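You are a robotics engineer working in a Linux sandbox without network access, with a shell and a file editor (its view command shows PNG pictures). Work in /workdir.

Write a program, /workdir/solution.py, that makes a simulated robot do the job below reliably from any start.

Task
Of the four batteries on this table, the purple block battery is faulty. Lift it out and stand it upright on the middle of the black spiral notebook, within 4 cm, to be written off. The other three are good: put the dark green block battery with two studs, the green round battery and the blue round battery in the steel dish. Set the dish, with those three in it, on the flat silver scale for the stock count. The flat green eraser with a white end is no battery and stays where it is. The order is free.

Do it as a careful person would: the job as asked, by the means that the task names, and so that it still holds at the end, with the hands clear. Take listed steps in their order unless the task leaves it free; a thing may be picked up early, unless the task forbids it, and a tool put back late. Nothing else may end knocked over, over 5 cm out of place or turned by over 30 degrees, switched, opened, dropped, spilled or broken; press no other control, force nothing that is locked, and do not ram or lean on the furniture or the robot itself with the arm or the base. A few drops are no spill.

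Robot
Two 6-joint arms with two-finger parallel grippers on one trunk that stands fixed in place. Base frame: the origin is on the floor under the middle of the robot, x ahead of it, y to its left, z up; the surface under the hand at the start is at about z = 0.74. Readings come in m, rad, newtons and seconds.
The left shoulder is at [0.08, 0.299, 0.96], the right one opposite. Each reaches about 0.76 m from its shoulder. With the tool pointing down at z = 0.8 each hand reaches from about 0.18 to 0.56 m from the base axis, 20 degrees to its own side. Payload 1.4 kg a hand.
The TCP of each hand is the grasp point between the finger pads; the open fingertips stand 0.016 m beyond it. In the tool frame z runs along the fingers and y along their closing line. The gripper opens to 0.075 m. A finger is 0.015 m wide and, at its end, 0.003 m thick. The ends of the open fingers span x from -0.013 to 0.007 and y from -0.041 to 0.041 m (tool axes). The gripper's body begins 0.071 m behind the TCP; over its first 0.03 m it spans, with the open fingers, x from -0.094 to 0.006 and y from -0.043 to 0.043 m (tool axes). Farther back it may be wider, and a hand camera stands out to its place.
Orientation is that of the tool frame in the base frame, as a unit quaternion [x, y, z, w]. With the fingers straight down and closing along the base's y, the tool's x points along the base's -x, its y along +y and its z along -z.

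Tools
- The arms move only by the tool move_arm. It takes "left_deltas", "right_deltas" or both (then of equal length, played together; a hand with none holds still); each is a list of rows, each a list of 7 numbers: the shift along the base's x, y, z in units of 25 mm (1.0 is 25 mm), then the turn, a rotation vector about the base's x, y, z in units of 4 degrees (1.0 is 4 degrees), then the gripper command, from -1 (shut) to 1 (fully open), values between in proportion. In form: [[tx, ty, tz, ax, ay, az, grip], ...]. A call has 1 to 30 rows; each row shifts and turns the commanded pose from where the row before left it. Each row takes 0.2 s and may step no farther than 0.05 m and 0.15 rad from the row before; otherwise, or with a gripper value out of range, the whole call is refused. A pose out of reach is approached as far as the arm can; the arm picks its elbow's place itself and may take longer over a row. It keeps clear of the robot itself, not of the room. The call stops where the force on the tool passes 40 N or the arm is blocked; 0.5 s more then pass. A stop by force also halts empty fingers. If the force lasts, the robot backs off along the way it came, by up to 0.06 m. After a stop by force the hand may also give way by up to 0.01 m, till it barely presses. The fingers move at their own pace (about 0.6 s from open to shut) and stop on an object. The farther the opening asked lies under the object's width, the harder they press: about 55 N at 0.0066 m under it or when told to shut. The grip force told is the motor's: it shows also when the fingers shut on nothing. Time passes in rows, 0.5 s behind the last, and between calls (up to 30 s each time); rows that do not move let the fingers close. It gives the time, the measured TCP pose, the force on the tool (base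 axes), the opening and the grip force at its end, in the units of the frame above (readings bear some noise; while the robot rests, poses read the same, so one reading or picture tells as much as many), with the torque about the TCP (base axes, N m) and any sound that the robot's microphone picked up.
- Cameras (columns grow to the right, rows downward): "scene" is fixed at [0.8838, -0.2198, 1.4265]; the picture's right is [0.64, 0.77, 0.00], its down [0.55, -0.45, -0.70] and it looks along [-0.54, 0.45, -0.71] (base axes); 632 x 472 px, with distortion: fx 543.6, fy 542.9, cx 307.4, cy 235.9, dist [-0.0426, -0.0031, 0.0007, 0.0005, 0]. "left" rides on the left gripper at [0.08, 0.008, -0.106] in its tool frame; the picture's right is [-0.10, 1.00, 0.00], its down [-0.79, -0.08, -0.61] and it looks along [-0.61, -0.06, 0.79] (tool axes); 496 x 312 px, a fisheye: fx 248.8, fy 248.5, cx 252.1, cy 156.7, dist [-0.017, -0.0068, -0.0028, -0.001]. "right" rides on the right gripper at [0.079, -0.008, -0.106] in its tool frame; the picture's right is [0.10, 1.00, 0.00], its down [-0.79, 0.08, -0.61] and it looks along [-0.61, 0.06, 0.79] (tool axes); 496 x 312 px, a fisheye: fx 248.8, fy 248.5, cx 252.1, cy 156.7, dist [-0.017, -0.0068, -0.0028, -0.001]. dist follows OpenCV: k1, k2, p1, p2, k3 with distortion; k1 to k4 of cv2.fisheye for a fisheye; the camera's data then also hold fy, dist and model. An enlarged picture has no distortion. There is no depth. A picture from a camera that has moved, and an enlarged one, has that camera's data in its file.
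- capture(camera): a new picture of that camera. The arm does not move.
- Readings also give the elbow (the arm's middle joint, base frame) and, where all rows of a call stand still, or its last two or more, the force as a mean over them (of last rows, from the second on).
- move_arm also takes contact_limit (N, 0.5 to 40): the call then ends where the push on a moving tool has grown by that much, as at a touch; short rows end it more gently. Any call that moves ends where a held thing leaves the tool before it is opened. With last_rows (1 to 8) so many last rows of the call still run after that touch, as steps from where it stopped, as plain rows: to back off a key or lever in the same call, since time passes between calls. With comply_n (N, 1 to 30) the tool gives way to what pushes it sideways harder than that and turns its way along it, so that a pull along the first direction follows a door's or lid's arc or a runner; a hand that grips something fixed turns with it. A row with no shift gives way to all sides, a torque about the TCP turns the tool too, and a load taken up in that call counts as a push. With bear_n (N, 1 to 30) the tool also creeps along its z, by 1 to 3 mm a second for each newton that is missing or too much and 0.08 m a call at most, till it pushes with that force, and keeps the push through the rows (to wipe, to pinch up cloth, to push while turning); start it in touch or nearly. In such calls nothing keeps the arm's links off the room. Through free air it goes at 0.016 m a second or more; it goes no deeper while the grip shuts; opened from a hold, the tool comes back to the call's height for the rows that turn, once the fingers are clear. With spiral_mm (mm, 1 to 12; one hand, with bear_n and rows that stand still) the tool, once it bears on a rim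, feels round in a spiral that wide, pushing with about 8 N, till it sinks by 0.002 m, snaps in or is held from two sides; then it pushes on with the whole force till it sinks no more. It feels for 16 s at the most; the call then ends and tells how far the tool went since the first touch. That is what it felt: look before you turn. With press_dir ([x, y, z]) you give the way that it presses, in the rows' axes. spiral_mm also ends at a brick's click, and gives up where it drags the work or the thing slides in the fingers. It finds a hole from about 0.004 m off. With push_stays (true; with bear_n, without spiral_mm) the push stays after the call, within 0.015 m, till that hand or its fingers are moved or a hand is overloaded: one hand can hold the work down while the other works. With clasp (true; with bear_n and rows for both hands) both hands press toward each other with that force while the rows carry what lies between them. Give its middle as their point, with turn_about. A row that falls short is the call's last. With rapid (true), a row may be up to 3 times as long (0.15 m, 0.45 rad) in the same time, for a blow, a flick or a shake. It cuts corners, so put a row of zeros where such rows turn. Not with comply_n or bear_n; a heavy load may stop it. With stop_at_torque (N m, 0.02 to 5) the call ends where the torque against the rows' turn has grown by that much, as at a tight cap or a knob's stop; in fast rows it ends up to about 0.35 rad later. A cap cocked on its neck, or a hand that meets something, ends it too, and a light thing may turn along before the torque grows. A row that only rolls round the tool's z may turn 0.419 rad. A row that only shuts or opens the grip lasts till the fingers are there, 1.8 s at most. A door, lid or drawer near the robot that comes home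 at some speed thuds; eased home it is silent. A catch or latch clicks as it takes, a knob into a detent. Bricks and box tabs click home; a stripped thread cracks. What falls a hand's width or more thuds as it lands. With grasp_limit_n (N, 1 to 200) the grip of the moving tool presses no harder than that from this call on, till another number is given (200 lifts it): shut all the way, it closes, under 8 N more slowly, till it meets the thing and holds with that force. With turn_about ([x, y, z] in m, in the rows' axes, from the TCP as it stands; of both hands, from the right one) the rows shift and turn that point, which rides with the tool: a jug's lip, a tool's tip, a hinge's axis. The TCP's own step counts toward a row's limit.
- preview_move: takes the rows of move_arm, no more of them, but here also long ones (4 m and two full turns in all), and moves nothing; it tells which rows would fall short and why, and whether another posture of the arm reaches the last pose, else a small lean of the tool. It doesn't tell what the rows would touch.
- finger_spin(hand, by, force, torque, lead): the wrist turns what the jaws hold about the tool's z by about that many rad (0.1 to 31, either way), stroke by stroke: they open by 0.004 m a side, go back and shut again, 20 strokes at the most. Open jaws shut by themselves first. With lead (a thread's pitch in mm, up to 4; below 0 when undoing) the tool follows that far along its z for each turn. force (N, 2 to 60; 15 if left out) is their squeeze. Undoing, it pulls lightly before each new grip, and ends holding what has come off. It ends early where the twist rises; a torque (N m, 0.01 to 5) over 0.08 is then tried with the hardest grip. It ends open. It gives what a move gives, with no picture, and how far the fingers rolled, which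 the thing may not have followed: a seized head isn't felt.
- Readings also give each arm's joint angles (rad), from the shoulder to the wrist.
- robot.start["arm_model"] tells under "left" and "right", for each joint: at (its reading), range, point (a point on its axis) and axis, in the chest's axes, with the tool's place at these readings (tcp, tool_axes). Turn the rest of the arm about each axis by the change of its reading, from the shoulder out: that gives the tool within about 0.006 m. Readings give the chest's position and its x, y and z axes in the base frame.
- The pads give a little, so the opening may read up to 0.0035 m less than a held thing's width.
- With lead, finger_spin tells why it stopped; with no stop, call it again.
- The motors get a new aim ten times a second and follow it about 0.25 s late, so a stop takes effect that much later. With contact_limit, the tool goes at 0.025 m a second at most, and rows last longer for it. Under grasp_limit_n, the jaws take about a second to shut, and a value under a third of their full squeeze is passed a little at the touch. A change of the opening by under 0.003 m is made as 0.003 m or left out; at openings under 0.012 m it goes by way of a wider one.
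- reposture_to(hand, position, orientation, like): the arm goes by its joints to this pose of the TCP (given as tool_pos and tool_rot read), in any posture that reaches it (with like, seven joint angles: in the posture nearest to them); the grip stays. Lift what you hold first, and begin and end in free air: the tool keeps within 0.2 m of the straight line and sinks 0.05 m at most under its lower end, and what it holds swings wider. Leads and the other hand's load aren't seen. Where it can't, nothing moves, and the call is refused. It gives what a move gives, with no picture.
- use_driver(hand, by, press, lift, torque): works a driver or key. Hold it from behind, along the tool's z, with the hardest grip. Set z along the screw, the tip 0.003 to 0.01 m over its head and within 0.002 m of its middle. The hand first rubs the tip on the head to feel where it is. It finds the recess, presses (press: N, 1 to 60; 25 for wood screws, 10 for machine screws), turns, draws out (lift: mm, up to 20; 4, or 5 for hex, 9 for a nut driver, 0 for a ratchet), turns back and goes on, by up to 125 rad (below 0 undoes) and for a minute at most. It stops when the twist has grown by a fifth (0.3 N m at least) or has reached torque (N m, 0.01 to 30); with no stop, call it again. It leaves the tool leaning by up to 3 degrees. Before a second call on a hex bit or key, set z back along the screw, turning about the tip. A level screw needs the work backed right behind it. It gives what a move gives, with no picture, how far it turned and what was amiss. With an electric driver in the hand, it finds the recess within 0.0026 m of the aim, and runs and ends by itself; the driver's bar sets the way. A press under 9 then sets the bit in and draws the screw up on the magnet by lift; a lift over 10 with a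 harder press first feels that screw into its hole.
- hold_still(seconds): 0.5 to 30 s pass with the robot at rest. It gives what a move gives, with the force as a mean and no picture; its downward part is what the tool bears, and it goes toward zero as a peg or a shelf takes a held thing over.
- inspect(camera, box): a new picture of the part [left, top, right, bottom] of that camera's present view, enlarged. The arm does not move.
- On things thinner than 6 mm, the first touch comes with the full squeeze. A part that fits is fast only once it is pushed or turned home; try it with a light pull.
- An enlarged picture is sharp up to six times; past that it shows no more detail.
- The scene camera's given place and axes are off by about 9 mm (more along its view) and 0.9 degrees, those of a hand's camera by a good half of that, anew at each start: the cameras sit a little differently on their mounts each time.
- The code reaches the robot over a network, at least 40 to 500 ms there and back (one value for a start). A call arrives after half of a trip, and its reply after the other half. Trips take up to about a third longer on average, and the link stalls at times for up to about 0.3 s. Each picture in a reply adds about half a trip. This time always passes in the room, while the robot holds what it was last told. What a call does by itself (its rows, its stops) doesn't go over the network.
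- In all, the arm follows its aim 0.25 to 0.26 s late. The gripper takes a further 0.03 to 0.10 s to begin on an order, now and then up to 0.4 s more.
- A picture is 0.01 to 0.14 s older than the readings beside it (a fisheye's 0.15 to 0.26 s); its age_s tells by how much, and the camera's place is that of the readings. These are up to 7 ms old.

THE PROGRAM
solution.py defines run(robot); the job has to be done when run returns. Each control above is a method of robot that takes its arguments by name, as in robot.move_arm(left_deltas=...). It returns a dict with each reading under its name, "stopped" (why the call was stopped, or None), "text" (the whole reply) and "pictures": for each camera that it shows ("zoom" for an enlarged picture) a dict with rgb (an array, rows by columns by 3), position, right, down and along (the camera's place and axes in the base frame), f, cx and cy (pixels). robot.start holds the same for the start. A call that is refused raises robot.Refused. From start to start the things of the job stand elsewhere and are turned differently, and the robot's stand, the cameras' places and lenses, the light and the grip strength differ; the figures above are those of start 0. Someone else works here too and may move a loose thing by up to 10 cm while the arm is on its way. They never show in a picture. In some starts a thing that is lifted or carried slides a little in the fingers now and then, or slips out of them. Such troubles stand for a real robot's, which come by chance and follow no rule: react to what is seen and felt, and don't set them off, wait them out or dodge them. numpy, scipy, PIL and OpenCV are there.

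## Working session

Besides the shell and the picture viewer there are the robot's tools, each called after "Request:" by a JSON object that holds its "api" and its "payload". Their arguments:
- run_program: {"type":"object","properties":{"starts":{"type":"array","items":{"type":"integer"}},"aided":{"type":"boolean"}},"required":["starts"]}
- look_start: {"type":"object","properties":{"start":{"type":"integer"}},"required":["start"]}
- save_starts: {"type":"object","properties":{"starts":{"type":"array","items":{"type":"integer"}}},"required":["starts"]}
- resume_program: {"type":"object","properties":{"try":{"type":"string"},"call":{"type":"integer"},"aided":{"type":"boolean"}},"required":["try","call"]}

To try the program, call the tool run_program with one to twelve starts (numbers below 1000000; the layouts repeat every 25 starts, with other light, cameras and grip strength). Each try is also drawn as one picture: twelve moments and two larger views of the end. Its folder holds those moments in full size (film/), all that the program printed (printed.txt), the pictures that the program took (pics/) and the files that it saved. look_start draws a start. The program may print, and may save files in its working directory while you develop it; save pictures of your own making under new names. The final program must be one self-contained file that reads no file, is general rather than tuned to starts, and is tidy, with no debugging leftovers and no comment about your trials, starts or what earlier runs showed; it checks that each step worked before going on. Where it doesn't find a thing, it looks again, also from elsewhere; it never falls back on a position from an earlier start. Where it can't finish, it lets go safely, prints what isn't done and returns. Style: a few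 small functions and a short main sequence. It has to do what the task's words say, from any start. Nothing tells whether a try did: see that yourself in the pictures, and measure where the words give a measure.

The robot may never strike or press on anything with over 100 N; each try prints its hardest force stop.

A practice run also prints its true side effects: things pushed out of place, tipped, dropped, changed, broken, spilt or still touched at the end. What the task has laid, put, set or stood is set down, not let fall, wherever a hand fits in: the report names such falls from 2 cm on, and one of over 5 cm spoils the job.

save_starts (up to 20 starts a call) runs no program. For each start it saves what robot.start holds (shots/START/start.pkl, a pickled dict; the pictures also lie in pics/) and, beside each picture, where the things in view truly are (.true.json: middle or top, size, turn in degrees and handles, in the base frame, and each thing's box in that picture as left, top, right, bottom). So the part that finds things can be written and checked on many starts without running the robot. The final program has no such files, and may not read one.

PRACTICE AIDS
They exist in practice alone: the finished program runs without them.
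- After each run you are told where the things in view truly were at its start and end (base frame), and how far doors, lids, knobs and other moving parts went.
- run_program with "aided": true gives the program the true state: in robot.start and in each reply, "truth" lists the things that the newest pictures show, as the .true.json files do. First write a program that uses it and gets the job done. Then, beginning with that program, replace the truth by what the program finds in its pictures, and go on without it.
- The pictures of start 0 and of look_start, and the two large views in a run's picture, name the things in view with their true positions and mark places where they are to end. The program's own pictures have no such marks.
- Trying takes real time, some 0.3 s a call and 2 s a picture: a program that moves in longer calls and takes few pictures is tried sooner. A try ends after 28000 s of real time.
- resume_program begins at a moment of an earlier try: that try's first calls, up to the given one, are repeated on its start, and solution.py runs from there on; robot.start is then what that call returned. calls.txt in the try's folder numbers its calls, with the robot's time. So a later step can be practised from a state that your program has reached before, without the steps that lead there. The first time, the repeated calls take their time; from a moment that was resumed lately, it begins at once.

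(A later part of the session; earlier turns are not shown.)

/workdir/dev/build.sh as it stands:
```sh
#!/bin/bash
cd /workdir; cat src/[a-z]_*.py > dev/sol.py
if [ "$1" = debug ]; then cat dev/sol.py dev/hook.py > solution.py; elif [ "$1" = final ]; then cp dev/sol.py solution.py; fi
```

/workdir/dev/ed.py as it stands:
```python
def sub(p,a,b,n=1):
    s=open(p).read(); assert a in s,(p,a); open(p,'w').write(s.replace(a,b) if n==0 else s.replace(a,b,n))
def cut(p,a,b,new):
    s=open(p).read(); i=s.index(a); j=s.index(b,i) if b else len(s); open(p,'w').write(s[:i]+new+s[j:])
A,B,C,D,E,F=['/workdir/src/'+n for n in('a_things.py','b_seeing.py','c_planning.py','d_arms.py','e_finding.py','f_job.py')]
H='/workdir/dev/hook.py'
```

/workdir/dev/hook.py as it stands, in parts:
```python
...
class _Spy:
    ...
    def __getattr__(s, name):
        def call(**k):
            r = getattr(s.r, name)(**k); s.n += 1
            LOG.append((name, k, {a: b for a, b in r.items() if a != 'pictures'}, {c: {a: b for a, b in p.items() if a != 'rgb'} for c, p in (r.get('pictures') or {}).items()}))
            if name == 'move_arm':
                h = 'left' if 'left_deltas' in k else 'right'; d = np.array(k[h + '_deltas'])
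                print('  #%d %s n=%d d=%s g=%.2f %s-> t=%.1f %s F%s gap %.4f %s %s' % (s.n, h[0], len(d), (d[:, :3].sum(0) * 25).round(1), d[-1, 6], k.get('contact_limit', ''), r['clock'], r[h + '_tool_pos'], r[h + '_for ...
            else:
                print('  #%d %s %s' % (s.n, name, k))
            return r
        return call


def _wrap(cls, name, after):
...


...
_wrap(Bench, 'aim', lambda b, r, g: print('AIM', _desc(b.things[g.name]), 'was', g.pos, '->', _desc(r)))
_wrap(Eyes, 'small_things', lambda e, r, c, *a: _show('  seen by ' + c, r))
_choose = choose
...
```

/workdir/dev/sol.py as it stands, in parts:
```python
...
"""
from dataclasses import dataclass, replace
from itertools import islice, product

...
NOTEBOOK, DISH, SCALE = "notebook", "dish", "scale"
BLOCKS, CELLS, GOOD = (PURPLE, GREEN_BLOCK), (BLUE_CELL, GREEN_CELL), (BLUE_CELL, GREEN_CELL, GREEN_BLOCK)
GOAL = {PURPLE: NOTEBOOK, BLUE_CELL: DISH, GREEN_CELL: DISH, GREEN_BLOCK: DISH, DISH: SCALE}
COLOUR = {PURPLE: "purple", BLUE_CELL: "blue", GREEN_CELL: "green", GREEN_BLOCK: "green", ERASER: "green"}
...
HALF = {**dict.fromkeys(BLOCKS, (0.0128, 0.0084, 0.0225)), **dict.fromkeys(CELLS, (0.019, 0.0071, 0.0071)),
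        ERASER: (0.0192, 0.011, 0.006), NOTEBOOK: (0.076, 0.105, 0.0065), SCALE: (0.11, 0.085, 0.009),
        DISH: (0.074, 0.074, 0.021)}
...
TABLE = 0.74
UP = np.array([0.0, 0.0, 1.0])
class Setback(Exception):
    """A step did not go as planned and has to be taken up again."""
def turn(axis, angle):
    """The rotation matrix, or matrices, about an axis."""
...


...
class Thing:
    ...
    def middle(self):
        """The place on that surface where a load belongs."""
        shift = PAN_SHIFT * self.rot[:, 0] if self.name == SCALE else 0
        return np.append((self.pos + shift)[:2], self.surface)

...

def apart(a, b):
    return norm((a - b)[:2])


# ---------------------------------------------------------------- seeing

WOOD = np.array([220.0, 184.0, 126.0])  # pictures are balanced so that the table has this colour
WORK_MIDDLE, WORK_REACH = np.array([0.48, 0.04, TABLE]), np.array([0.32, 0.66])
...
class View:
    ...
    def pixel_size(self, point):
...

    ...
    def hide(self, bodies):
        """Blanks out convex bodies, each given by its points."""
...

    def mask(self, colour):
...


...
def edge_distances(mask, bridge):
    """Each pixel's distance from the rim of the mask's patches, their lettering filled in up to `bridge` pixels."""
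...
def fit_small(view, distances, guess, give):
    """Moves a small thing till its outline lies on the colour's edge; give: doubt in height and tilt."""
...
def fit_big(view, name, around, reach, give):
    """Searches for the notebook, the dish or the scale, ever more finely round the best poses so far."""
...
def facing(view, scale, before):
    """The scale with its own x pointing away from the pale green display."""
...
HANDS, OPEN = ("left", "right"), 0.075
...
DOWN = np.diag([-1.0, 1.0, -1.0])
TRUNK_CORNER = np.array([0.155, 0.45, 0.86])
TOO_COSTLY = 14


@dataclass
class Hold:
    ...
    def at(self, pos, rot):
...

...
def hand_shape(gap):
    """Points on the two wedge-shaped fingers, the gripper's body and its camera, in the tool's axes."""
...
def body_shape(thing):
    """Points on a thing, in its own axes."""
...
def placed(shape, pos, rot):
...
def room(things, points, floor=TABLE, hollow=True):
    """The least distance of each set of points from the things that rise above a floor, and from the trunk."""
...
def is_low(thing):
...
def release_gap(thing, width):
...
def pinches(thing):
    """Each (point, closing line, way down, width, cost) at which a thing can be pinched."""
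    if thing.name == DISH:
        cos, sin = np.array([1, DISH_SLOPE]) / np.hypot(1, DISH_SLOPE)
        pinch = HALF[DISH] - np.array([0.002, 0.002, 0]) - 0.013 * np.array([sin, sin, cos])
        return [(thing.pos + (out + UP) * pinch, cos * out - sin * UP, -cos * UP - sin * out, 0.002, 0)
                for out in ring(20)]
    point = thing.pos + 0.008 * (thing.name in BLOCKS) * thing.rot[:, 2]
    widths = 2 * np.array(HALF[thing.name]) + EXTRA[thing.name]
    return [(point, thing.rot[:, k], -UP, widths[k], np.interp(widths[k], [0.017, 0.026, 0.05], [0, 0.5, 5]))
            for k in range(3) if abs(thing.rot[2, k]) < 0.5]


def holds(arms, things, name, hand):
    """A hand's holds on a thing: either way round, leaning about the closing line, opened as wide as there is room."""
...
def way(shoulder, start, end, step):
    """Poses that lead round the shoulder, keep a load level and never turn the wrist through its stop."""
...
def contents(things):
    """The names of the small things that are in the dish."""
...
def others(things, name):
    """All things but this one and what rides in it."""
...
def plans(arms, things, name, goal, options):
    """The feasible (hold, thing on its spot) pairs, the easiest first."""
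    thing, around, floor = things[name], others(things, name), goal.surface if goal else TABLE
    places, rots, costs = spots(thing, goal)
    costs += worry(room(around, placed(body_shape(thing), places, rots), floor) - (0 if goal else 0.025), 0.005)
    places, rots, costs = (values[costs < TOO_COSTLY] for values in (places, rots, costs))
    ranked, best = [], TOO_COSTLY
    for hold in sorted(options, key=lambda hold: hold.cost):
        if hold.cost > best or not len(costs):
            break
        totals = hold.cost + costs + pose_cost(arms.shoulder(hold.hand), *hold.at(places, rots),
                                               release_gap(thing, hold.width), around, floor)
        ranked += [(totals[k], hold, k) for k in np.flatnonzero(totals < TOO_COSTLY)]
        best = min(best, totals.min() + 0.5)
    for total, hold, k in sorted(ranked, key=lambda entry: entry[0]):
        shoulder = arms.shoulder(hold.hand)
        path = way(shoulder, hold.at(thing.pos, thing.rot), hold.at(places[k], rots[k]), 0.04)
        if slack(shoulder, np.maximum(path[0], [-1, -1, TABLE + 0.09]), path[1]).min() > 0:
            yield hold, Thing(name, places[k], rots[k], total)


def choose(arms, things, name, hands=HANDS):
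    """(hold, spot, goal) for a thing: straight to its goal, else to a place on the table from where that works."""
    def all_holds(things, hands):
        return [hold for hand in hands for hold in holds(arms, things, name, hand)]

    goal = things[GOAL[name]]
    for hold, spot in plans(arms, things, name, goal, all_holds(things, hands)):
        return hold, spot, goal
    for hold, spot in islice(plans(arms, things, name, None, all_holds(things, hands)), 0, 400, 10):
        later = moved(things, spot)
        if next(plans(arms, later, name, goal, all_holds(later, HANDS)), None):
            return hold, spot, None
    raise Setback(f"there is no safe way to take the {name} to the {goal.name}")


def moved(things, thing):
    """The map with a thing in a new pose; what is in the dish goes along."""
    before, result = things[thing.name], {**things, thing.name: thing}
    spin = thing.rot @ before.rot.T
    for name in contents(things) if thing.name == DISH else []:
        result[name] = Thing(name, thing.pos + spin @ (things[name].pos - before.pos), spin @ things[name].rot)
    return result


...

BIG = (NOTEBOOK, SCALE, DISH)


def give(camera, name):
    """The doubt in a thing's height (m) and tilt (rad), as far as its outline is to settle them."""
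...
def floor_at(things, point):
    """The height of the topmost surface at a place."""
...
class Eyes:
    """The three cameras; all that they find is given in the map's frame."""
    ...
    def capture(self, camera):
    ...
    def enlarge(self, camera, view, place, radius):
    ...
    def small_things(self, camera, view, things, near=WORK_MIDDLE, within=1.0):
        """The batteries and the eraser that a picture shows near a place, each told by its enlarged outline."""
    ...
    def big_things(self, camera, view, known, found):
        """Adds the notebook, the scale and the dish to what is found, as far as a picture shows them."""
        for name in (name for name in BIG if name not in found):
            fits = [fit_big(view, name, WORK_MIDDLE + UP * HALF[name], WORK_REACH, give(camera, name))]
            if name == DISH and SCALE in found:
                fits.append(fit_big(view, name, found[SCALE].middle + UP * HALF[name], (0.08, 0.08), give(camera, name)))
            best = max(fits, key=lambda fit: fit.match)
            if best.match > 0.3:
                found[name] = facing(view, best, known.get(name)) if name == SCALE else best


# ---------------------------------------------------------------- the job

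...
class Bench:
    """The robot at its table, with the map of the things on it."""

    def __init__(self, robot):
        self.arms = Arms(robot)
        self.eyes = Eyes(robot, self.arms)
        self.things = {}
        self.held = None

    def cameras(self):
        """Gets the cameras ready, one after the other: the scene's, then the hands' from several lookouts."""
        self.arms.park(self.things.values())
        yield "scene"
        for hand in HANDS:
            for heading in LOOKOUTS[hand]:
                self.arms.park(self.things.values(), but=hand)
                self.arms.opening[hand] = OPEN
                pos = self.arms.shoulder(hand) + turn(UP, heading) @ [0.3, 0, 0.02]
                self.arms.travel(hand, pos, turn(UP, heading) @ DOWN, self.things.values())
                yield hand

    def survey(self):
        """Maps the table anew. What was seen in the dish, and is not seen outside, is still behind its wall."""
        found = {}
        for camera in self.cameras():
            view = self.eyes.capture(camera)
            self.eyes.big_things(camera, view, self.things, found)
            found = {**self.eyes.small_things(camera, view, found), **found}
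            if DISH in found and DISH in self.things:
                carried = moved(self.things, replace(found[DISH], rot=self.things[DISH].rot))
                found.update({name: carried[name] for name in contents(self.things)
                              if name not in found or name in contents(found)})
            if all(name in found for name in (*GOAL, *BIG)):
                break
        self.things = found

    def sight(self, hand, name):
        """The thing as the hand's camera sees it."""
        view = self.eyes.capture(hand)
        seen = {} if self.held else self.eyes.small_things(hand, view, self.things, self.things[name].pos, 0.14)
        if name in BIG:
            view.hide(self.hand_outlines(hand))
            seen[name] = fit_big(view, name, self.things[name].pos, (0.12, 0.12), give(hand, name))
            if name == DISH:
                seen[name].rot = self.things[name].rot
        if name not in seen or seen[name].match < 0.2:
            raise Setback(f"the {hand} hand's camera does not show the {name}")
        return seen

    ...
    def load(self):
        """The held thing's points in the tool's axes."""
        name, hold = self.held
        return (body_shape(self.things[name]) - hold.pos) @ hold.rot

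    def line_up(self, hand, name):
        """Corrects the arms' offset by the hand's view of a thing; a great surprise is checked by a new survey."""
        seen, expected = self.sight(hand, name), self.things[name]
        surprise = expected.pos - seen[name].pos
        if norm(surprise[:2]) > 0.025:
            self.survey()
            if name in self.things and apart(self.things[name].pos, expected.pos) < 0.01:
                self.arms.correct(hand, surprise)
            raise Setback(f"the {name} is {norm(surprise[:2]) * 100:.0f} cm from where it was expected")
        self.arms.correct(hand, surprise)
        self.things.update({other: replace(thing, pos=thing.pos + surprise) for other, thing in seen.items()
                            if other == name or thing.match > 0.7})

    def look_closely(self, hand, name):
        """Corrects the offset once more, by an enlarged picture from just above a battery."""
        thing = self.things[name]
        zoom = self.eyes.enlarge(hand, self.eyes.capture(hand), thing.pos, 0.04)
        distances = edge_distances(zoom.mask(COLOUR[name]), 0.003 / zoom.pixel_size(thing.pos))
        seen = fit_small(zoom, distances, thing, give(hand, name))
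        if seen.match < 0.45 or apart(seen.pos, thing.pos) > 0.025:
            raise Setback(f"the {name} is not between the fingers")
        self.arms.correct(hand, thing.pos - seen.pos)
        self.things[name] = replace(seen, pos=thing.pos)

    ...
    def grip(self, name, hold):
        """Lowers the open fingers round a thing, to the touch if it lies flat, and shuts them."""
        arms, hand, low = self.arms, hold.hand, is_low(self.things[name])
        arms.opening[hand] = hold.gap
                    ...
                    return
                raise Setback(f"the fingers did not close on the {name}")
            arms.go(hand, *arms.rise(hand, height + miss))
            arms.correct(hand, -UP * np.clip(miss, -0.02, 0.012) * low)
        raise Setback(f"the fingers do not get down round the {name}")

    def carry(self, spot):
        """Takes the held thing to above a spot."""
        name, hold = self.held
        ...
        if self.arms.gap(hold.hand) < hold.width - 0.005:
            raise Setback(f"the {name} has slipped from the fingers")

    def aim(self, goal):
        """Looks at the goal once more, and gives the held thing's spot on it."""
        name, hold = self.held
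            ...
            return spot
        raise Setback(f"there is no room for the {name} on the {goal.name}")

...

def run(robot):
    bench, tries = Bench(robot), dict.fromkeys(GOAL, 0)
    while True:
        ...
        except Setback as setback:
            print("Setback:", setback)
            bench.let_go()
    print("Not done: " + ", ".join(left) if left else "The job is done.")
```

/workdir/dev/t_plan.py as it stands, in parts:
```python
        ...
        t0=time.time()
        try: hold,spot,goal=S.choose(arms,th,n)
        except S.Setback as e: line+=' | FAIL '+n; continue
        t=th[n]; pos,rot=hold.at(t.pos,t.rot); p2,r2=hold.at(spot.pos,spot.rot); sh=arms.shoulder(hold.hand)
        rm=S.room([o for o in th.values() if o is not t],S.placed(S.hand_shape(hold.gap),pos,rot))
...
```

View /workdir/dev/v.png

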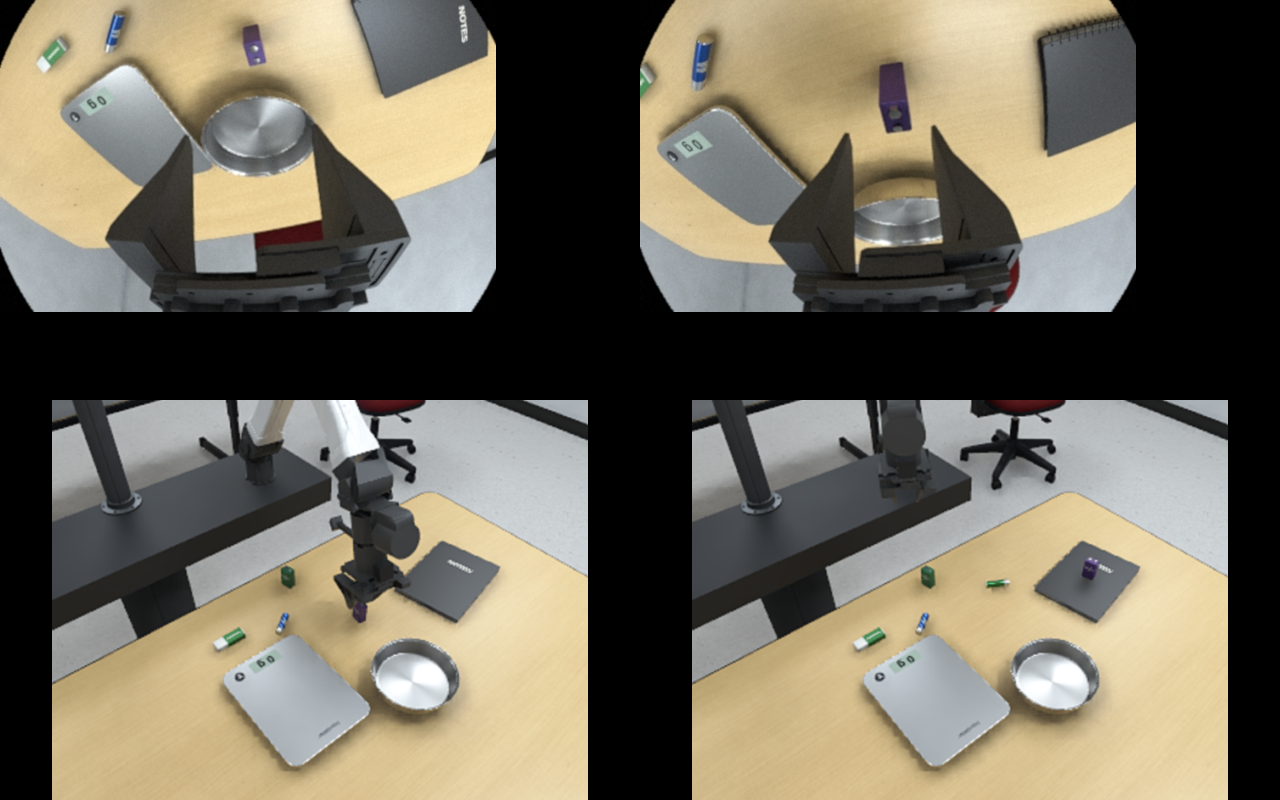

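```bash
cd /workdir/dev; cp -r ../src ../dev/src_v1; cat > ../src/d_arms.py <<'E'
# ---------------------------------------------------------------- moving

class Arms:
    """Both arms, commanded in the map's frame, which lies by an offset from the frame of each arm's readings."""

    def __init__(self, robot):
        self.robot, self.readings = robot, robot.start
        self.offset, self.measured = dict.fromkeys(HANDS, np.zeros(3)), set()
        self.opening = dict.fromkeys(HANDS, OPEN)

    def correct(self, hand, error):
        """Shifts a hand's offset; the other one's goes along till it has been measured itself."""
        self.measured.add(hand)
        for other in {hand} | set(HANDS) - self.measured:
            self.offset[other] = self.offset[other] + error

    def pose(self, hand):
        rot = Rotation.from_quat(self.readings[hand + "_tool_rot"]).as_matrix()
        return self.readings[hand + "_tool_pos"] + self.offset[hand], rot

    def height(self, hand):
        return self.pose(hand)[0][2]

    def gap(self, hand):
        return self.readings[hand + "_finger_gap"]

    def shoulder(self, hand):
        x, y, _ = self.robot.start["arm_model"][hand]["point"][0]
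        return self.robot.start["chest position"] + self.offset[hand] + [x, y, 0]

    def follow(self, hand, places, rots, **feeling):
        """Goes through the poses, a row each. Only a move that feels its way may be stopped."""
        pos, rot = self.pose(hand)
        spins = Rotation.from_matrix(rots @ np.transpose([rot, *rots[:-1]], (0, 2, 1))).as_rotvec(degrees=True)
        grips = np.full(len(places), 2 * self.opening[hand] / OPEN - 1)
        rows = np.c_[np.diff([pos, *places], axis=0) / 0.025, spins / 4, grips]
        for part in np.array_split(rows, (len(rows) + 29) // 30):
            self.readings = self.robot.move_arm(**{hand + "_deltas": part.tolist()}, **feeling)
            if self.readings["stopped"] and feeling:
                return
            if self.readings["stopped"]:
                raise Setback(f"the {hand} arm was {self.readings['stopped']}")

    def head_for(self, hand, pos, rot, step=0.015, **feeling):
        places, rots = way(self.shoulder(hand), self.pose(hand), (pos, rot), step)
        self.follow(hand, places[1:], rots[1:], **feeling)

    def stay(self, hand, rows, **feeling):
        self.follow(hand, *(np.array([part] * rows) for part in self.pose(hand)), **feeling)

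    def set_fingers(self, hand, opening):
        self.opening[hand] = opening
        self.stay(hand, 2)

    def hover(self, hand, pos, rot, within):
        """Goes to a pose nearby, or stays above it, and makes up for what the soft joints fall short."""
        for attempt in range(5):
            if attempt and apart(self.pose(hand)[0], pos) < within and self.height(hand) > pos[2] - 0.006:
                break
            self.head_for(hand, at_level(pos, max(pos[2], self.height(hand))), rot)

    def rise(self, hand, height):
        """Goes straight up, by small steps at first, since a load bends the arm before it comes along."""
        pos, rot = self.pose(hand)
        for step in (0.025, 0.03, 0.1, 0.1, 0.1):
            if self.height(hand) < height - 0.008:
                self.head_for(hand, at_level(pos, min(height, self.height(hand) + step)), rot)

    def lower(self, hand, pos, rot):
        """Sinks gently to a pose, unless something is in the way."""
        for _ in range(5):
            if self.height(hand) < pos[2] + 0.005 or self.readings[hand + "_force"][2] > 6:
                break
            self.head_for(hand, pos, rot, 0.005, contact_limit=12)

    def touch(self, hand, lowest):
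        """Creeps down till the hand, or what it holds, bears on something."""
        before = np.inf
        while lowest < self.height(hand) < before - 0.003:
            before = self.height(hand)
            self.stay(hand, 12, bear_n=4, press_dir=[0, 0, -1])

    def travel(self, hand, pos, rot, things, load=None):
        """Goes up and across to above a pose, just high enough to clear the things. load: its points in tool axes."""
        shape = hand_shape(max(self.opening[hand], self.gap(hand)))
        shape, step, least = (shape, 0.04, 0.085) if load is None else (np.vstack([shape, load]), 0.018, 0.035)
        clearance = 0.025 + (0.005 if load is None else 0.12 * np.ptp(load, axis=0).max())
        places, rots = way(self.shoulder(hand), self.pose(hand), (pos, rot), step)
        lifts = np.arange(0, 0.2, 0.004)
        points = placed(shape, places + lifts[:, None, None] * UP, rots)
        clear = (points[..., 2].min(-1) > TABLE + least) & (room(things, points, hollow=False) > clearance)
        steps = abs(np.subtract.outer(*[np.arange(len(places))] * 2))
        places[:, 2] = np.max(places[:, 2] + lifts[clear.argmax(0)] - 0.6 * step * np.maximum(steps - 1, 0), 1)
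        self.rise(hand, places[0, 2])
        self.follow(hand, places, rots)
        return places[-1]

    def park(self, things, but=None):
        """Swings both hands aside, out of the scene camera's sight lines."""
        for hand, heading in zip(HANDS, (1.65, -1.65)):
            pos, rot = self.shoulder(hand) + turn(UP, heading) @ [0.26, 0, -0.02], turn(UP, heading) @ DOWN
            if hand != but and norm(self.pose(hand)[0] - pos) > 0.08:
                self.travel(hand, pos, rot, things)


E
cat > ../src/f_job.py <<'E'
# ---------------------------------------------------------------- the job

LOOKOUTS = {"left": (0.4, -0.3, -1.0), "right": (1.0, 0.3, -0.4)}  # headings from the shoulder
TRIES = 7


class Bench:
    """The robot at its table, with the map of the things on it."""

    def __init__(self, robot):
        self.arms = Arms(robot)
        self.eyes = Eyes(robot, self.arms)
        self.things = {}
        self.held = None

    def cameras(self):
        """Gets the cameras ready, one after the other: the scene's, then the hands' from several lookouts."""
        self.arms.park(self.things.values())
        yield "scene"
        for hand in HANDS:
            for heading in LOOKOUTS[hand]:
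                self.arms.park(self.things.values(), but=hand)
                self.arms.opening[hand] = OPEN
                pos = self.arms.shoulder(hand) + turn(UP, heading) @ [0.3, 0, 0.02]
                self.arms.travel(hand, pos, turn(UP, heading) @ DOWN, self.things.values())
                yield hand

    def survey(self):
        """Maps the table anew. What was seen in the dish, and is not seen outside, is still behind its wall."""
        found = {}
        for camera in self.cameras():
            view = self.eyes.capture(camera)
            self.eyes.big_things(camera, view, self.things, found)
            found = {**self.eyes.small_things(camera, view, found), **found}
            if DISH in found and DISH in self.things:
                carried = moved(self.things, replace(found[DISH], rot=self.things[DISH].rot))
                found.update({name: carried[name] for name in contents(self.things)
                              if name not in found or name in contents(found)})
            if all(name in found for name in (*GOAL, *BIG)):
                break
        self.things = found

    def line_up(self, hand, name):
        """Corrects the arm's offset by the hand's view of a thing; a great surprise is checked by a new survey."""
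        view, expected = self.eyes.capture(hand), self.things[name]
        seen = self.eyes.small_things(hand, view, self.things, expected.pos, 0.14)
        if name == DISH:
            view.hide(self.hand_outlines(hand))
            seen[name] = replace(fit_big(view, name, expected.pos, NEARBY, give(hand, name)), rot=expected.rot)
        if name not in seen or seen[name].match < 0.2:
            raise Setback(f"the {hand} hand's camera does not show the {name}")
        surprise = expected.pos - seen[name].pos
        if norm(surprise[:2]) > 0.025:
            self.survey()
            if name in self.things and apart(self.things[name].pos, expected.pos) < 0.01:
                self.arms.correct(hand, surprise)
            raise Setback(f"the {name} is {norm(surprise[:2]) * 100:.0f} cm from where it was expected")
        self.arms.correct(hand, surprise)
        self.things.update({other: replace(thing, pos=thing.pos + surprise) for other, thing in seen.items()
                            if other == name or thing.match > 0.8})

    def look_closely(self, hand, name):
        """Corrects the offset once more, by an enlarged picture from just above a battery."""
        thing = self.things[name]
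        zoom = self.eyes.enlarge(hand, self.eyes.capture(hand), thing.pos, 0.04)
        distances = edge_distances(zoom.mask(COLOUR[name]), 0.003 / zoom.pixel_size(thing.pos))
        seen = fit_small(zoom, distances, thing, give(hand, name))
        if seen.match < 0.45 or apart(seen.pos, thing.pos) > 0.025:
            raise Setback(f"the {name} is not between the fingers")
        self.arms.correct(hand, thing.pos - seen.pos)
        self.things[name] = replace(seen, pos=thing.pos)

    def hand_outlines(self, hand):
        """The points of each finger, of the gripper's body and of a held thing, in the map."""
        shape = hand_shape(self.arms.gap(hand))[:66]
        parts = [np.vstack([half, half * [1, 0, 1] + [0, side * self.arms.gap(hand) / 2, 0]])
                 for side in (-1, 1) for half in [shape[shape[:, 1] * side > 0]]]
        parts += [shape[shape[:, 2] < -0.045]] + ([self.load()] if self.held else [])
        return [placed(part, *self.arms.pose(hand)) for part in parts]

    def load(self):
        """The held thing's points in the tool's axes."""
        name, hold = self.held
        return (body_shape(self.things[name]) - hold.pos) @ hold.rot

    def has_grip(self):
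        hold = self.held[1]
        return 0.4 * hold.width < self.arms.gap(hold.hand) < hold.width + 0.004

    def approach(self, name, plan):
        """Brings a hand to above a thing, and plans anew with what it sees from there."""
        for _ in range(3):
            hold = plan.hold
            self.arms.opening[hold.hand] = OPEN
            self.arms.travel(hold.hand, *hold.at(self.things[name].pos, self.things[name].rot), self.things.values())
            self.line_up(hold.hand, name)
            plan = choose(self.arms, self.things, name, [hold.hand])
            if plan is None:
                raise Setback(f"from close by there is no safe way to take the {name}")
            pos, rot = plan.hold.at(self.things[name].pos, self.things[name].rot)
            now, facing_now = self.arms.pose(hold.hand)
            if apart(pos, now) < 0.03 and (rot.T @ facing_now).trace() > 2.9:
                break
        return plan

    def grip(self, name, hold):
        """Lowers the open fingers round a thing, to the touch if it lies flat, and shuts them."""
        arms, hand, low = self.arms, hold.hand, is_low(self.things[name])
        arms.opening[hand], above = hold.gap, self.things[name].top + 0.032
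        for _ in range(3):
            pos, rot = hold.at(self.things[name].pos, self.things[name].rot)
            arms.hover(hand, at_level(pos, above), rot, 0.004)
            arms.lower(hand, at_level(pos, above), rot)
            (self.line_up if name == DISH else self.look_closely)(hand, name)
            pos, rot = hold.at(self.things[name].pos, self.things[name].rot)
            arms.hover(hand, at_level(pos, above - 0.006), rot, 0.002)
            arms.lower(hand, pos + 0.006 * low * UP, rot)
            if low:
                arms.touch(hand, pos[2] - 0.03)
            miss = arms.height(hand) - pos[2]
            if abs(miss) < 0.009:
                self.held = name, hold
                arms.set_fingers(hand, 0)
                if self.has_grip():
                    return
                self.release()
                raise Setback(f"the fingers did not close on the {name}")
            arms.correct(hand, -UP * np.clip(miss, -0.02, 0.012) * low)
            arms.rise(hand, above)
        raise Setback(f"the fingers do not get down round the {name}")

    def carry(self, spot):
        """Takes the held thing to above a spot."""
        name, hold = self.held
        pos, rot = hold.at(spot.pos, spot.rot)
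        above = self.arms.travel(hold.hand, pos, rot, others(self.things, name), self.load())
        self.arms.hover(hold.hand, above, rot, 0.003)
        self.things = moved(self.things, replace(spot, pos=spot.pos + (above - pos)))
        if not self.has_grip():
            raise Setback(f"the {name} has slipped from the fingers")

    def aim(self, goal):
        """Looks at the goal once more, and gives the held thing's spot on it."""
        name, hold = self.held
        camera = "scene" if name == DISH else hold.hand  # the dish fills the hand's view
        view = self.eyes.capture(camera)
        view.hide(self.hand_outlines(hold.hand))
        seen = fit_big(view, goal.name, goal.pos, NEARBY, give(camera, goal.name))
        if seen.match > 0.2:
            seen = replace(seen, pos=at_level(seen.pos, goal.pos[2]), rot=goal.rot)
            self.things = {**moved(self.things, seen), name: self.things[name]}
        elif name != DISH:
            raise Setback(f"the {hold.hand} hand's camera does not show the {goal.name}")
        for plan in plans(self.arms, self.things, name, self.things[goal.name], [replace(hold, cost=0)]):
            return plan.spot
        raise Setback(f"there is no room for the {name} on the {goal.name}")

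    def set_down(self, spot):
        """Lowers the held thing till it is borne. Tells how much higher than expected that was."""
        hold = self.held[1]
        pos, rot = hold.at(spot.pos, spot.rot)
        self.arms.lower(hold.hand, pos + 0.012 * UP, rot)
        self.arms.touch(hold.hand, pos[2] - 0.06)
        self.things = moved(self.things, spot)
        return self.arms.height(hold.hand) - pos[2]

    def release(self):
        (name, hold), self.held = self.held, None
        self.arms.set_fingers(hold.hand, release_gap(self.things[name], max(self.arms.gap(hold.hand), hold.width)))
        self.arms.rise(hold.hand, TABLE + 0.11)

    def transfer(self, name, plan):
        """Takes a thing to its goal, or to a place on the table from where that is easier."""
        hold, spot, goal = self.approach(name, plan)
        self.grip(name, hold)
        self.carry(spot)
        if goal:
            spot = self.aim(goal)
            self.carry(spot)
        if self.set_down(spot) > 0.02 and name in GOOD and goal:
            raise Setback(f"the {name} has not come down on the dish's floor")
        self.release()
        if name in GOOD and goal:
            self.arms.set_fingers(hold.hand, OPEN)
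            self.things.update(self.eyes.small_things(hold.hand, self.eyes.capture(hold.hand), self.things, spot.pos, 0.1))

    def let_go(self):
        """Frees the hand after a setback: what it still holds is set down, on the bare table if it can be."""
        if not self.held:
            return
        name, hold = self.held
        if self.has_grip():
            with suppress(Setback, StopIteration):
                spot = next(plans(self.arms, self.things, name, None, [replace(hold, cost=0)])).spot
                self.carry(spot)
                self.set_down(spot)
        lost = not self.has_grip()
        if not lost:
            self.arms.touch(hold.hand, TABLE)
        self.release()
        if lost and name != DISH:
            del self.things[name]


def is_done(things, name):
    if name not in things or GOAL[name] not in things:
        return False
    thing, goal = things[name], things[GOAL[name]]
    if goal.name == DISH:
        return name in contents(things)
    return thing.rot[2, 2] > 0.9 and apart(thing.pos, goal.middle) < 0.025


def next_step(bench, tries):
    """Moves the first thing that is not yet in its place and can be moved. Tells whether there was one."""
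    for name in GOAL:
        if {name, GOAL[name]} <= bench.things.keys() and not is_done(bench.things, name) and tries[name] < TRIES:
            plan = choose(bench.arms, bench.things, name)
            if plan:
                tries[name] += 1
                bench.transfer(name, plan)
                return True
    return False


def run(robot):
    bench, tries = Bench(robot), dict.fromkeys(GOAL, 0)
    for _ in range(len(GOAL) * TRIES):
        try:
            bench.let_go()
            bench.survey()
            if not next_step(bench, tries):
                break
        except (Setback, robot.Refused) as setback:
            print("Setback:", setback)
    with suppress(Setback, robot.Refused):
        bench.let_go()
    left = [f"the {name} is not seen on or in the {GOAL[name]}" for name in GOAL if not is_done(bench.things, name)]
    print("Not done: " + "; ".join(left) if left else "The job is done.")
E
python3 - <<'E'
from ed import *
sub(A,"from dataclasses import dataclass, replace\n","from collections import namedtuple\nfrom contextlib import suppress\nfrom dataclasses import dataclass, replace\n")
sub(A,"def apart(a, b):\n    return norm((a - b)[:2])\n","def apart(a, b):\n    return norm((a - b)[:2])\n\n\ndef at_level(pos, z):\n    return np.append(pos[:2], z)\n")
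sub(A,"np.append((self.pos + shift)[:2], self.surface)","at_level(self.pos + shift, self.surface)")
sub(C,"TOO_COSTLY = 14\n","TOO_COSTLY = 14\n\nPlan = namedtuple(\"Plan\", \"hold spot goal\")  # the goal is None for a spot on the bare table\n")
sub(C,"-cos * UP - sin * out, 0.002, 0)","-cos * UP - sin * out, 0.003, 0)")
sub(C,'"""The feasible (hold, thing on its spot) pairs, the easiest first."""','"""The feasible plans with these holds, the easiest first."""')
sub(C,"yield hold, Thing(name, places[k], rots[k], total)","yield Plan(hold, Thing(name, places[k], rots[k], total), goal)")
cut(C,"def choose(","def moved(",'''def choose(arms, things, name, hands=HANDS):
    """A plan that takes a thing straight to its goal, else to a place on the table from where that works, else None."""
    def all_holds(things, hands):
        return [hold for hand in hands for hold in holds(arms, things, name, hand)]

    goal, options = things[GOAL[name]], all_holds(things, hands)
    for plan in plans(arms, things, name, goal, options):
        return plan
    for plan in islice(plans(arms, things, name, None, options), 0, 400, 10):
        later = moved(things, plan.spot)
        if next(plans(arms, later, name, goal, all_holds(later, HANDS)), None):
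            return plan
    return None


''')
sub(C,'''        result[name] = Thing(name, thing.pos + spin @ (things[name].pos - before.pos), spin @ things[name].rot)
''','''        inside = things[name]
        pos = at_level(thing.pos + spin @ (inside.pos - before.pos), thing.surface + inside.pos[2] - inside.bottom)
        result[name] = Thing(name, pos, spin @ inside.rot)
''')
sub(E,"BIG = (NOTEBOOK, SCALE, DISH)\n","BIG = (NOTEBOOK, SCALE, DISH)\nNEARBY = (0.12, 0.12)  # how far from its place in the map a thing is looked for\n")
sub(E,'''            if best.match > 0.3:
                found[name] = facing(view, best, known.get(name)) if name == SCALE else best
''','''            if best.match > 0.3:
                floor = floor_at(found, best.pos) if name == DISH else TABLE
                best.pos = at_level(best.pos, floor + HALF[name][2])
                found[name] = facing(view, best, known.get(name)) if name == SCALE else best
''')
cut(H,"def choose(","def run(",'''def choose(arms, things, name, hands=HANDS):
    t0 = time.process_time(); plan = _choose(arms, things, name, hands); t = things[name]
    if plan is None:
        print('NO PLAN', name); return None
    hold, spot, goal = plan
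    pos, rot = hold.at(t.pos, t.rot); p2, r2 = hold.at(spot.pos, spot.rot)
    print('PLAN', name, hold.hand, 'pos', pos, 'z', rot[:, 2].round(2), 'y', rot[:, 1].round(2), 'gap %.3f' % hold.gap, '->', p2, 'z', r2[:, 2].round(2), 'y', r2[:, 1].round(2), goal and goal.name, 'cost %.1f' % spot.match, '%.1fs' % (time.process_time() - t0))
    return plan


''')
sub(H,"k.get('contact_limit', '')","k.get('contact_limit', 'B' * ('bear_n' in k))")
sub(H,"r['stopped'] or '',","(r['stopped'] or '').replace('the force on the tool changed by as much as was asked; the commanded pose now lies on the row\\'s line, as far along as the tool got', 'limit'),")
sub(H,"                print('  #%d %s %s' % (s.n, name, k))\n","""                print('  #%d %s %s' % (s.n, name, k))
                if name == 'capture' and 'truth' in r:
                    print('      TRUE', '; '.join('%s %s t%s' % (t['name'].split()[0], t['centre'], t.get('tilt')) for t in r['truth'] if 'size' in t and 'centre' in t))
""")
sub(H,"_wrap(Eyes,","_wrap(Bench, 'set_down', lambda b, r, s: print('SET DOWN miss %.4f' % r, 'xy', b.arms.pose(b.held[1].hand)[0] - b.held[1].at(s.pos, s.rot)[0]))\n_wrap(Bench, 'grip', lambda b, r, n, h: print('GRIPPED', n, 'err', b.arms.pose(h.hand)[0] - h.at(b.things[n].pos, b.things[n].rot)[0]))\n_wrap(Eyes,")
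sub('t_plan.py',"        try: hold,spot,goal=S.choose(arms,th,n)\n        except S.Setback as e: line+=' | FAIL '+n; continue\n","        plan=S.choose(arms,th,n)\n        if not plan: line+=' | FAIL '+n; continue\n        hold,spot,goal=plan\n")
E
bash build.sh debug; python3 -m pyflakes sol.py 2>/dev/null; python3 t_plan.py 0 25
```

```text
 0 | l ln12 w17+32 sl1.01/0.58 rm28/172 c0.2 0s | l ln24 w14+22 sl0.68/0.60 rm12/19 c2.7 0s | l ln24 w14+32 sl0.62/0.59 rm25/18 c1.4 0s | l ln15 w17+32 sl0.76/0.23 rm70/8 c5.0 0s | l ln14 w3+32 sl0.72/0.80 rm13/238 c0.8 1s
 1 | l ln 0 w17+32 sl0.54/0.58 rm48/202 c0.1 0s | l ln35 w14+32 sl0.48/0.34 rm16/13 c4.4 0s | l ln35 w14+32 sl0.82/0.35 rm36/13 c4.1 0s | l ln35 w17+32 sl0.71/0.26 rm21/4 c7.4 0s | r ln18 w3+32 sl0.46/0.76 rm13/297 c1.1 1s
 2 | l ln12 w17+32 sl0.70/1.01 rm22/170 c0.2 0s | r ln12 w14+32 sl0.52/0.42 rm36/19 c0.8 0s | r ln24 w14+32 sl0.97/0.50 rm46/18 c1.5 0s | r ln24 w17+32 sl0.74/0.61 rm48/13 c4.2 0s | r ln14 w3+32 sl0.75/0.91 rm12/229 c0.9 1s
 3 | r ln15 w17+32 sl0.69/0.17 rm10/117 c1.8 0s | r ln12 w14+32 sl0.66/0.73 rm27/19 c2.0 0s | r ln12 w14+32 sl0.52/0.50 rm47/20 c0.7 0s | r ln12 w17+32 sl0.41/0.41 rm20/10 c3.8 0s | r ln14 w3+32 sl0.88/0.79 rm13/254 c0.8 1s
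 4 | l ln12 w17+32 sl0.92/0.46 rm35/133 c0.2 0s | r ln15 w14+22 sl0.79/0.14 rm11/5 c5.4 0s | r ln35 w14+32 sl0.74/0.46 rm50/14 c3.4 0s | r ln35 w17+32 sl0.19/0.47 rm11/11 c7.9 0s | r ln14 w3+32 sl0.65/0.78 rm13/257 c0.8 1s
 5 | l ln 0 w26+32 sl0.53/0.45 rm22/145 c0.9 0s | l ln 0 w14+32 sl0.83/0.70 rm26/12 c1.0 0s | l ln12 w14+32 sl0.81/0.53 rm13/18 c1.1 0s | l ln12 w17+32 sl0.50/0.76 rm43/9 c3.3 0s | l ln14 w3+32 sl0.56/0.43 rm13/247 c0.8 1s
 6 | l ln 0 w17+32 sl0.58/0.60 rm28/167 c0.1 0s | l ln24 w50+25 sl0.99/0.42 rm14/10 c7.9 0s | l ln35 w14+32 sl0.41/0.29 rm60/19 c5.8 0s | l ln35 w17+32 sl0.56/0.52 rm37/13 c5.2 0s | l ln18 w3+32 sl0.45/0.30 rm13/210 c1.3 1s
 7 | l ln 0 w17+32 sl0.50/0.64 rm21/188 c0.6 0s | l ln12 w14+32 sl1.01/0.63 rm34/19 c0.6 0s | l ln12 w14+32 sl0.37/0.29 rm53/19 c2.3 0s | l ln15 w26+32 sl0.47/0.20 rm46/7 c4.3 0s | l ln14 w3+32 sl0.97/0.38 rm12/196 c1.1 1s
 8 | l ln15 w17+32 sl0.66/0.60 rm50/157 c0.6 0s | l ln15 w14+32 sl0.54/0.26 rm14/3 c3.9 0s | l ln24 w14+32 sl0.60/0.38 rm62/18 c2.0 0s | l ln24 w26+32 sl0.27/0.58 rm14/10 c3.9 0s | l ln14 w3+32 sl0.94/0.67 rm13/179 c0.8 1s
 9 | l ln12 w26+32 sl0.29/0.88 rm30/111 c1.3 0s | r ln12 w14+32 sl0.29/0.42 rm39/20 c1.9 0s | r ln24 w14+32 sl0.68/0.48 rm14/19 c2.1 0s | r ln24 w17+32 sl0.48/0.56 rm20/10 c4.5 0s | r ln14 w3+32 sl0.86/0.88 rm13/258 c0.8 1s
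10 | l ln 0 w17+32 sl0.62/0.80 rm25/135 c0.9 0s | r ln 0 w14+32 sl0.47/0.35 rm21/12 c1.7 0s | r ln24 w14+32 sl0.79/0.46 rm39/19 c1.6 0s | r ln24 w17+32 sl0.38/0.65 rm51/13 c4.0 0s | r ln14 w3+32 sl0.72/0.98 rm13/248 c0.8 1s
11 | l ln 0 w17+32 sl0.27/0.48 rm15/142 c1.3 0s | r ln 0 w14+32 sl0.49/0.82 rm23/11 c1.3 0s | r ln12 w14+32 sl0.83/0.91 rm42/18 c0.5 0s | r ln 0 w26+32 sl0.28/0.66 rm15/7 c3.9 0s | r ln18 w3+32 sl0.55/1.00 rm27/186 c0.5 1s
12 | l ln 0 w17+32 sl0.74/0.63 rm39/147 c1.0 0s | FAIL blue round battery | FAIL green round battery | l ln45 w17+32 sl0.96/0.26 rm44/26 c7.3 0s | r ln37 w3+32 sl0.12/1.13 rm33/265 c7.1 1s
13 | l ln15 w17+32 sl0.51/0.68 rm32/141 c0.5 0s | l ln12 w14+32 sl0.80/1.01 rm22/19 c0.8 0s | l ln12 w14+32 sl0.41/1.01 rm23/19 c1.3 0s | l ln12 w26+32 sl0.48/0.48 rm53/8 c3.0 0s | l ln14 w3+32 sl0.69/0.85 rm12/183 c0.8 1s
14 | l ln15 w17+32 sl0.62/0.22 rm46/146 c1.4 0s | l ln24 w14+32 sl0.93/0.32 rm24/18 c1.9 0s | l ln24 w14+32 sl0.98/0.30 rm33/18 c2.0 0s | r ln35 w17+32 sl0.61/0.46 rm68/13 c5.5 0s | r ln14 w3+32 sl0.47/0.75 rm12/250 c1.0 1s
15 | l ln 0 w17+32 sl0.78/0.80 rm22/155 c0.1 0s | r ln15 w14+32 sl0.78/0.39 rm10/3 c4.2 0s | r ln24 w14+32 sl0.87/0.44 rm50/19 c2.0 0s | r ln15 w17+32 sl0.61/0.24 rm45/8 c5.2 0s | r ln14 w3+32 sl0.61/0.81 rm11/203 c0.9 1s
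16 | l ln 0 w17+32 sl0.63/0.66 rm20/84 c0.2 0s | r ln12 w14+13 sl0.22/1.01 rm7/19 c5.3 0s | r ln15 w14+32 sl0.47/0.50 rm22/6 c3.5 0s | r ln 0 w17+32 sl0.46/0.70 rm19/12 c4.0 0s | r ln14 w3+32 sl0.86/0.81 rm19/115 c0.4 1s
17 | l ln12 w17+32 sl0.51/0.97 rm27/154 c0.2 0s | r ln15 w14+32 sl0.40/0.20 rm22/4 c4.5 0s | r ln24 w14+32 sl0.92/0.22 rm30/14 c4.0 0s | r ln30 w17+32 sl0.38/0.14 rm79/6 c7.6 0s | r ln14 w3+32 sl0.78/0.84 rm12/203 c0.9 1s
18 | l ln 0 w17+32 sl0.75/0.66 rm26/210 c0.6 0s | l ln24 w14+32 sl0.89/0.38 rm13/18 c2.1 0s | r ln24 w14+32 sl0.94/0.38 rm46/18 c1.6 0s | l ln35 w17+32 sl0.99/0.35 rm26/14 c5.1 0s | r ln14 w3+32 sl0.43/0.88 rm19/193 c0.5 1s
19 | l ln 0 w17+32 sl0.79/0.68 rm16/147 c1.2 0s | l ln24 w14+32 sl1.00/0.21 rm6/16 c5.9 0s | r ln35 w14+32 sl0.74/0.33 rm32/11 c4.6 0s | l ln35 w26+32 sl0.59/0.47 rm21/14 c5.7 0s | r ln14 w3+32 sl0.64/0.91 rm15/162 c0.6 1s
20 | l ln 0 w17+32 sl0.84/0.62 rm21/91 c0.5 0s | l ln24 w14+32 sl0.75/0.52 rm14/19 c2.0 0s | l ln24 w14+32 sl0.65/0.55 rm68/17 c1.6 0s | l ln24 w17+32 sl1.04/0.47 rm36/4 c4.7 0s | r ln14 w3+32 sl0.57/0.76 rm13/250 c0.8 1s
21 | l ln 0 w17+32 sl0.53/0.78 rm35/167 c0.1 0s | r ln12 w14+32 sl0.33/0.46 rm27/20 c1.8 0s | r ln24 w14+32 sl0.36/0.58 rm40/17 c1.6 0s | r ln24 w17+32 sl0.50/0.59 rm52/10 c4.2 0s | r ln14 w3+32 sl0.91/0.88 rm13/201 c0.8 1s
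22 | l ln35 w26+32 sl0.35/0.88 rm16/169 c3.8 0s | r ln12 w14+32 sl0.69/0.69 rm11/20 c2.2 0s | r ln12 w14+32 sl0.43/0.42 rm66/19 c2.4 0s | r ln12 w17+32 sl0.65/0.43 rm58/9 c3.7 0s | r ln14 w3+32 sl0.86/0.96 rm13/258 c0.8 1s
23 | l ln 0 w26+32 sl0.90/0.41 rm40/117 c1.0 0s | r ln24 w14+32 sl0.48/0.48 rm10/18 c3.3 0s | r ln24 w14+32 sl0.68/0.43 rm42/18 c3.5 0s | r ln24 w17+32 sl0.97/0.40 rm70/4 c5.0 0s | r ln14 w3+32 sl0.73/0.90 rm12/254 c0.9 1s
24 | l ln 0 w17+32 sl0.62/0.47 rm59/182 c0.1 0s | r ln24 w14+32 sl0.41/0.25 rm15/17 c3.7 0s | r ln35 w50+25 sl0.41/0.33 rm56/11 c9.2 0s | r ln24 w17+32 sl0.55/0.30 rm30/13 c5.1 0s | r ln14 w3+22 sl0.70/0.96 rm13/252 c1.2 1s
```

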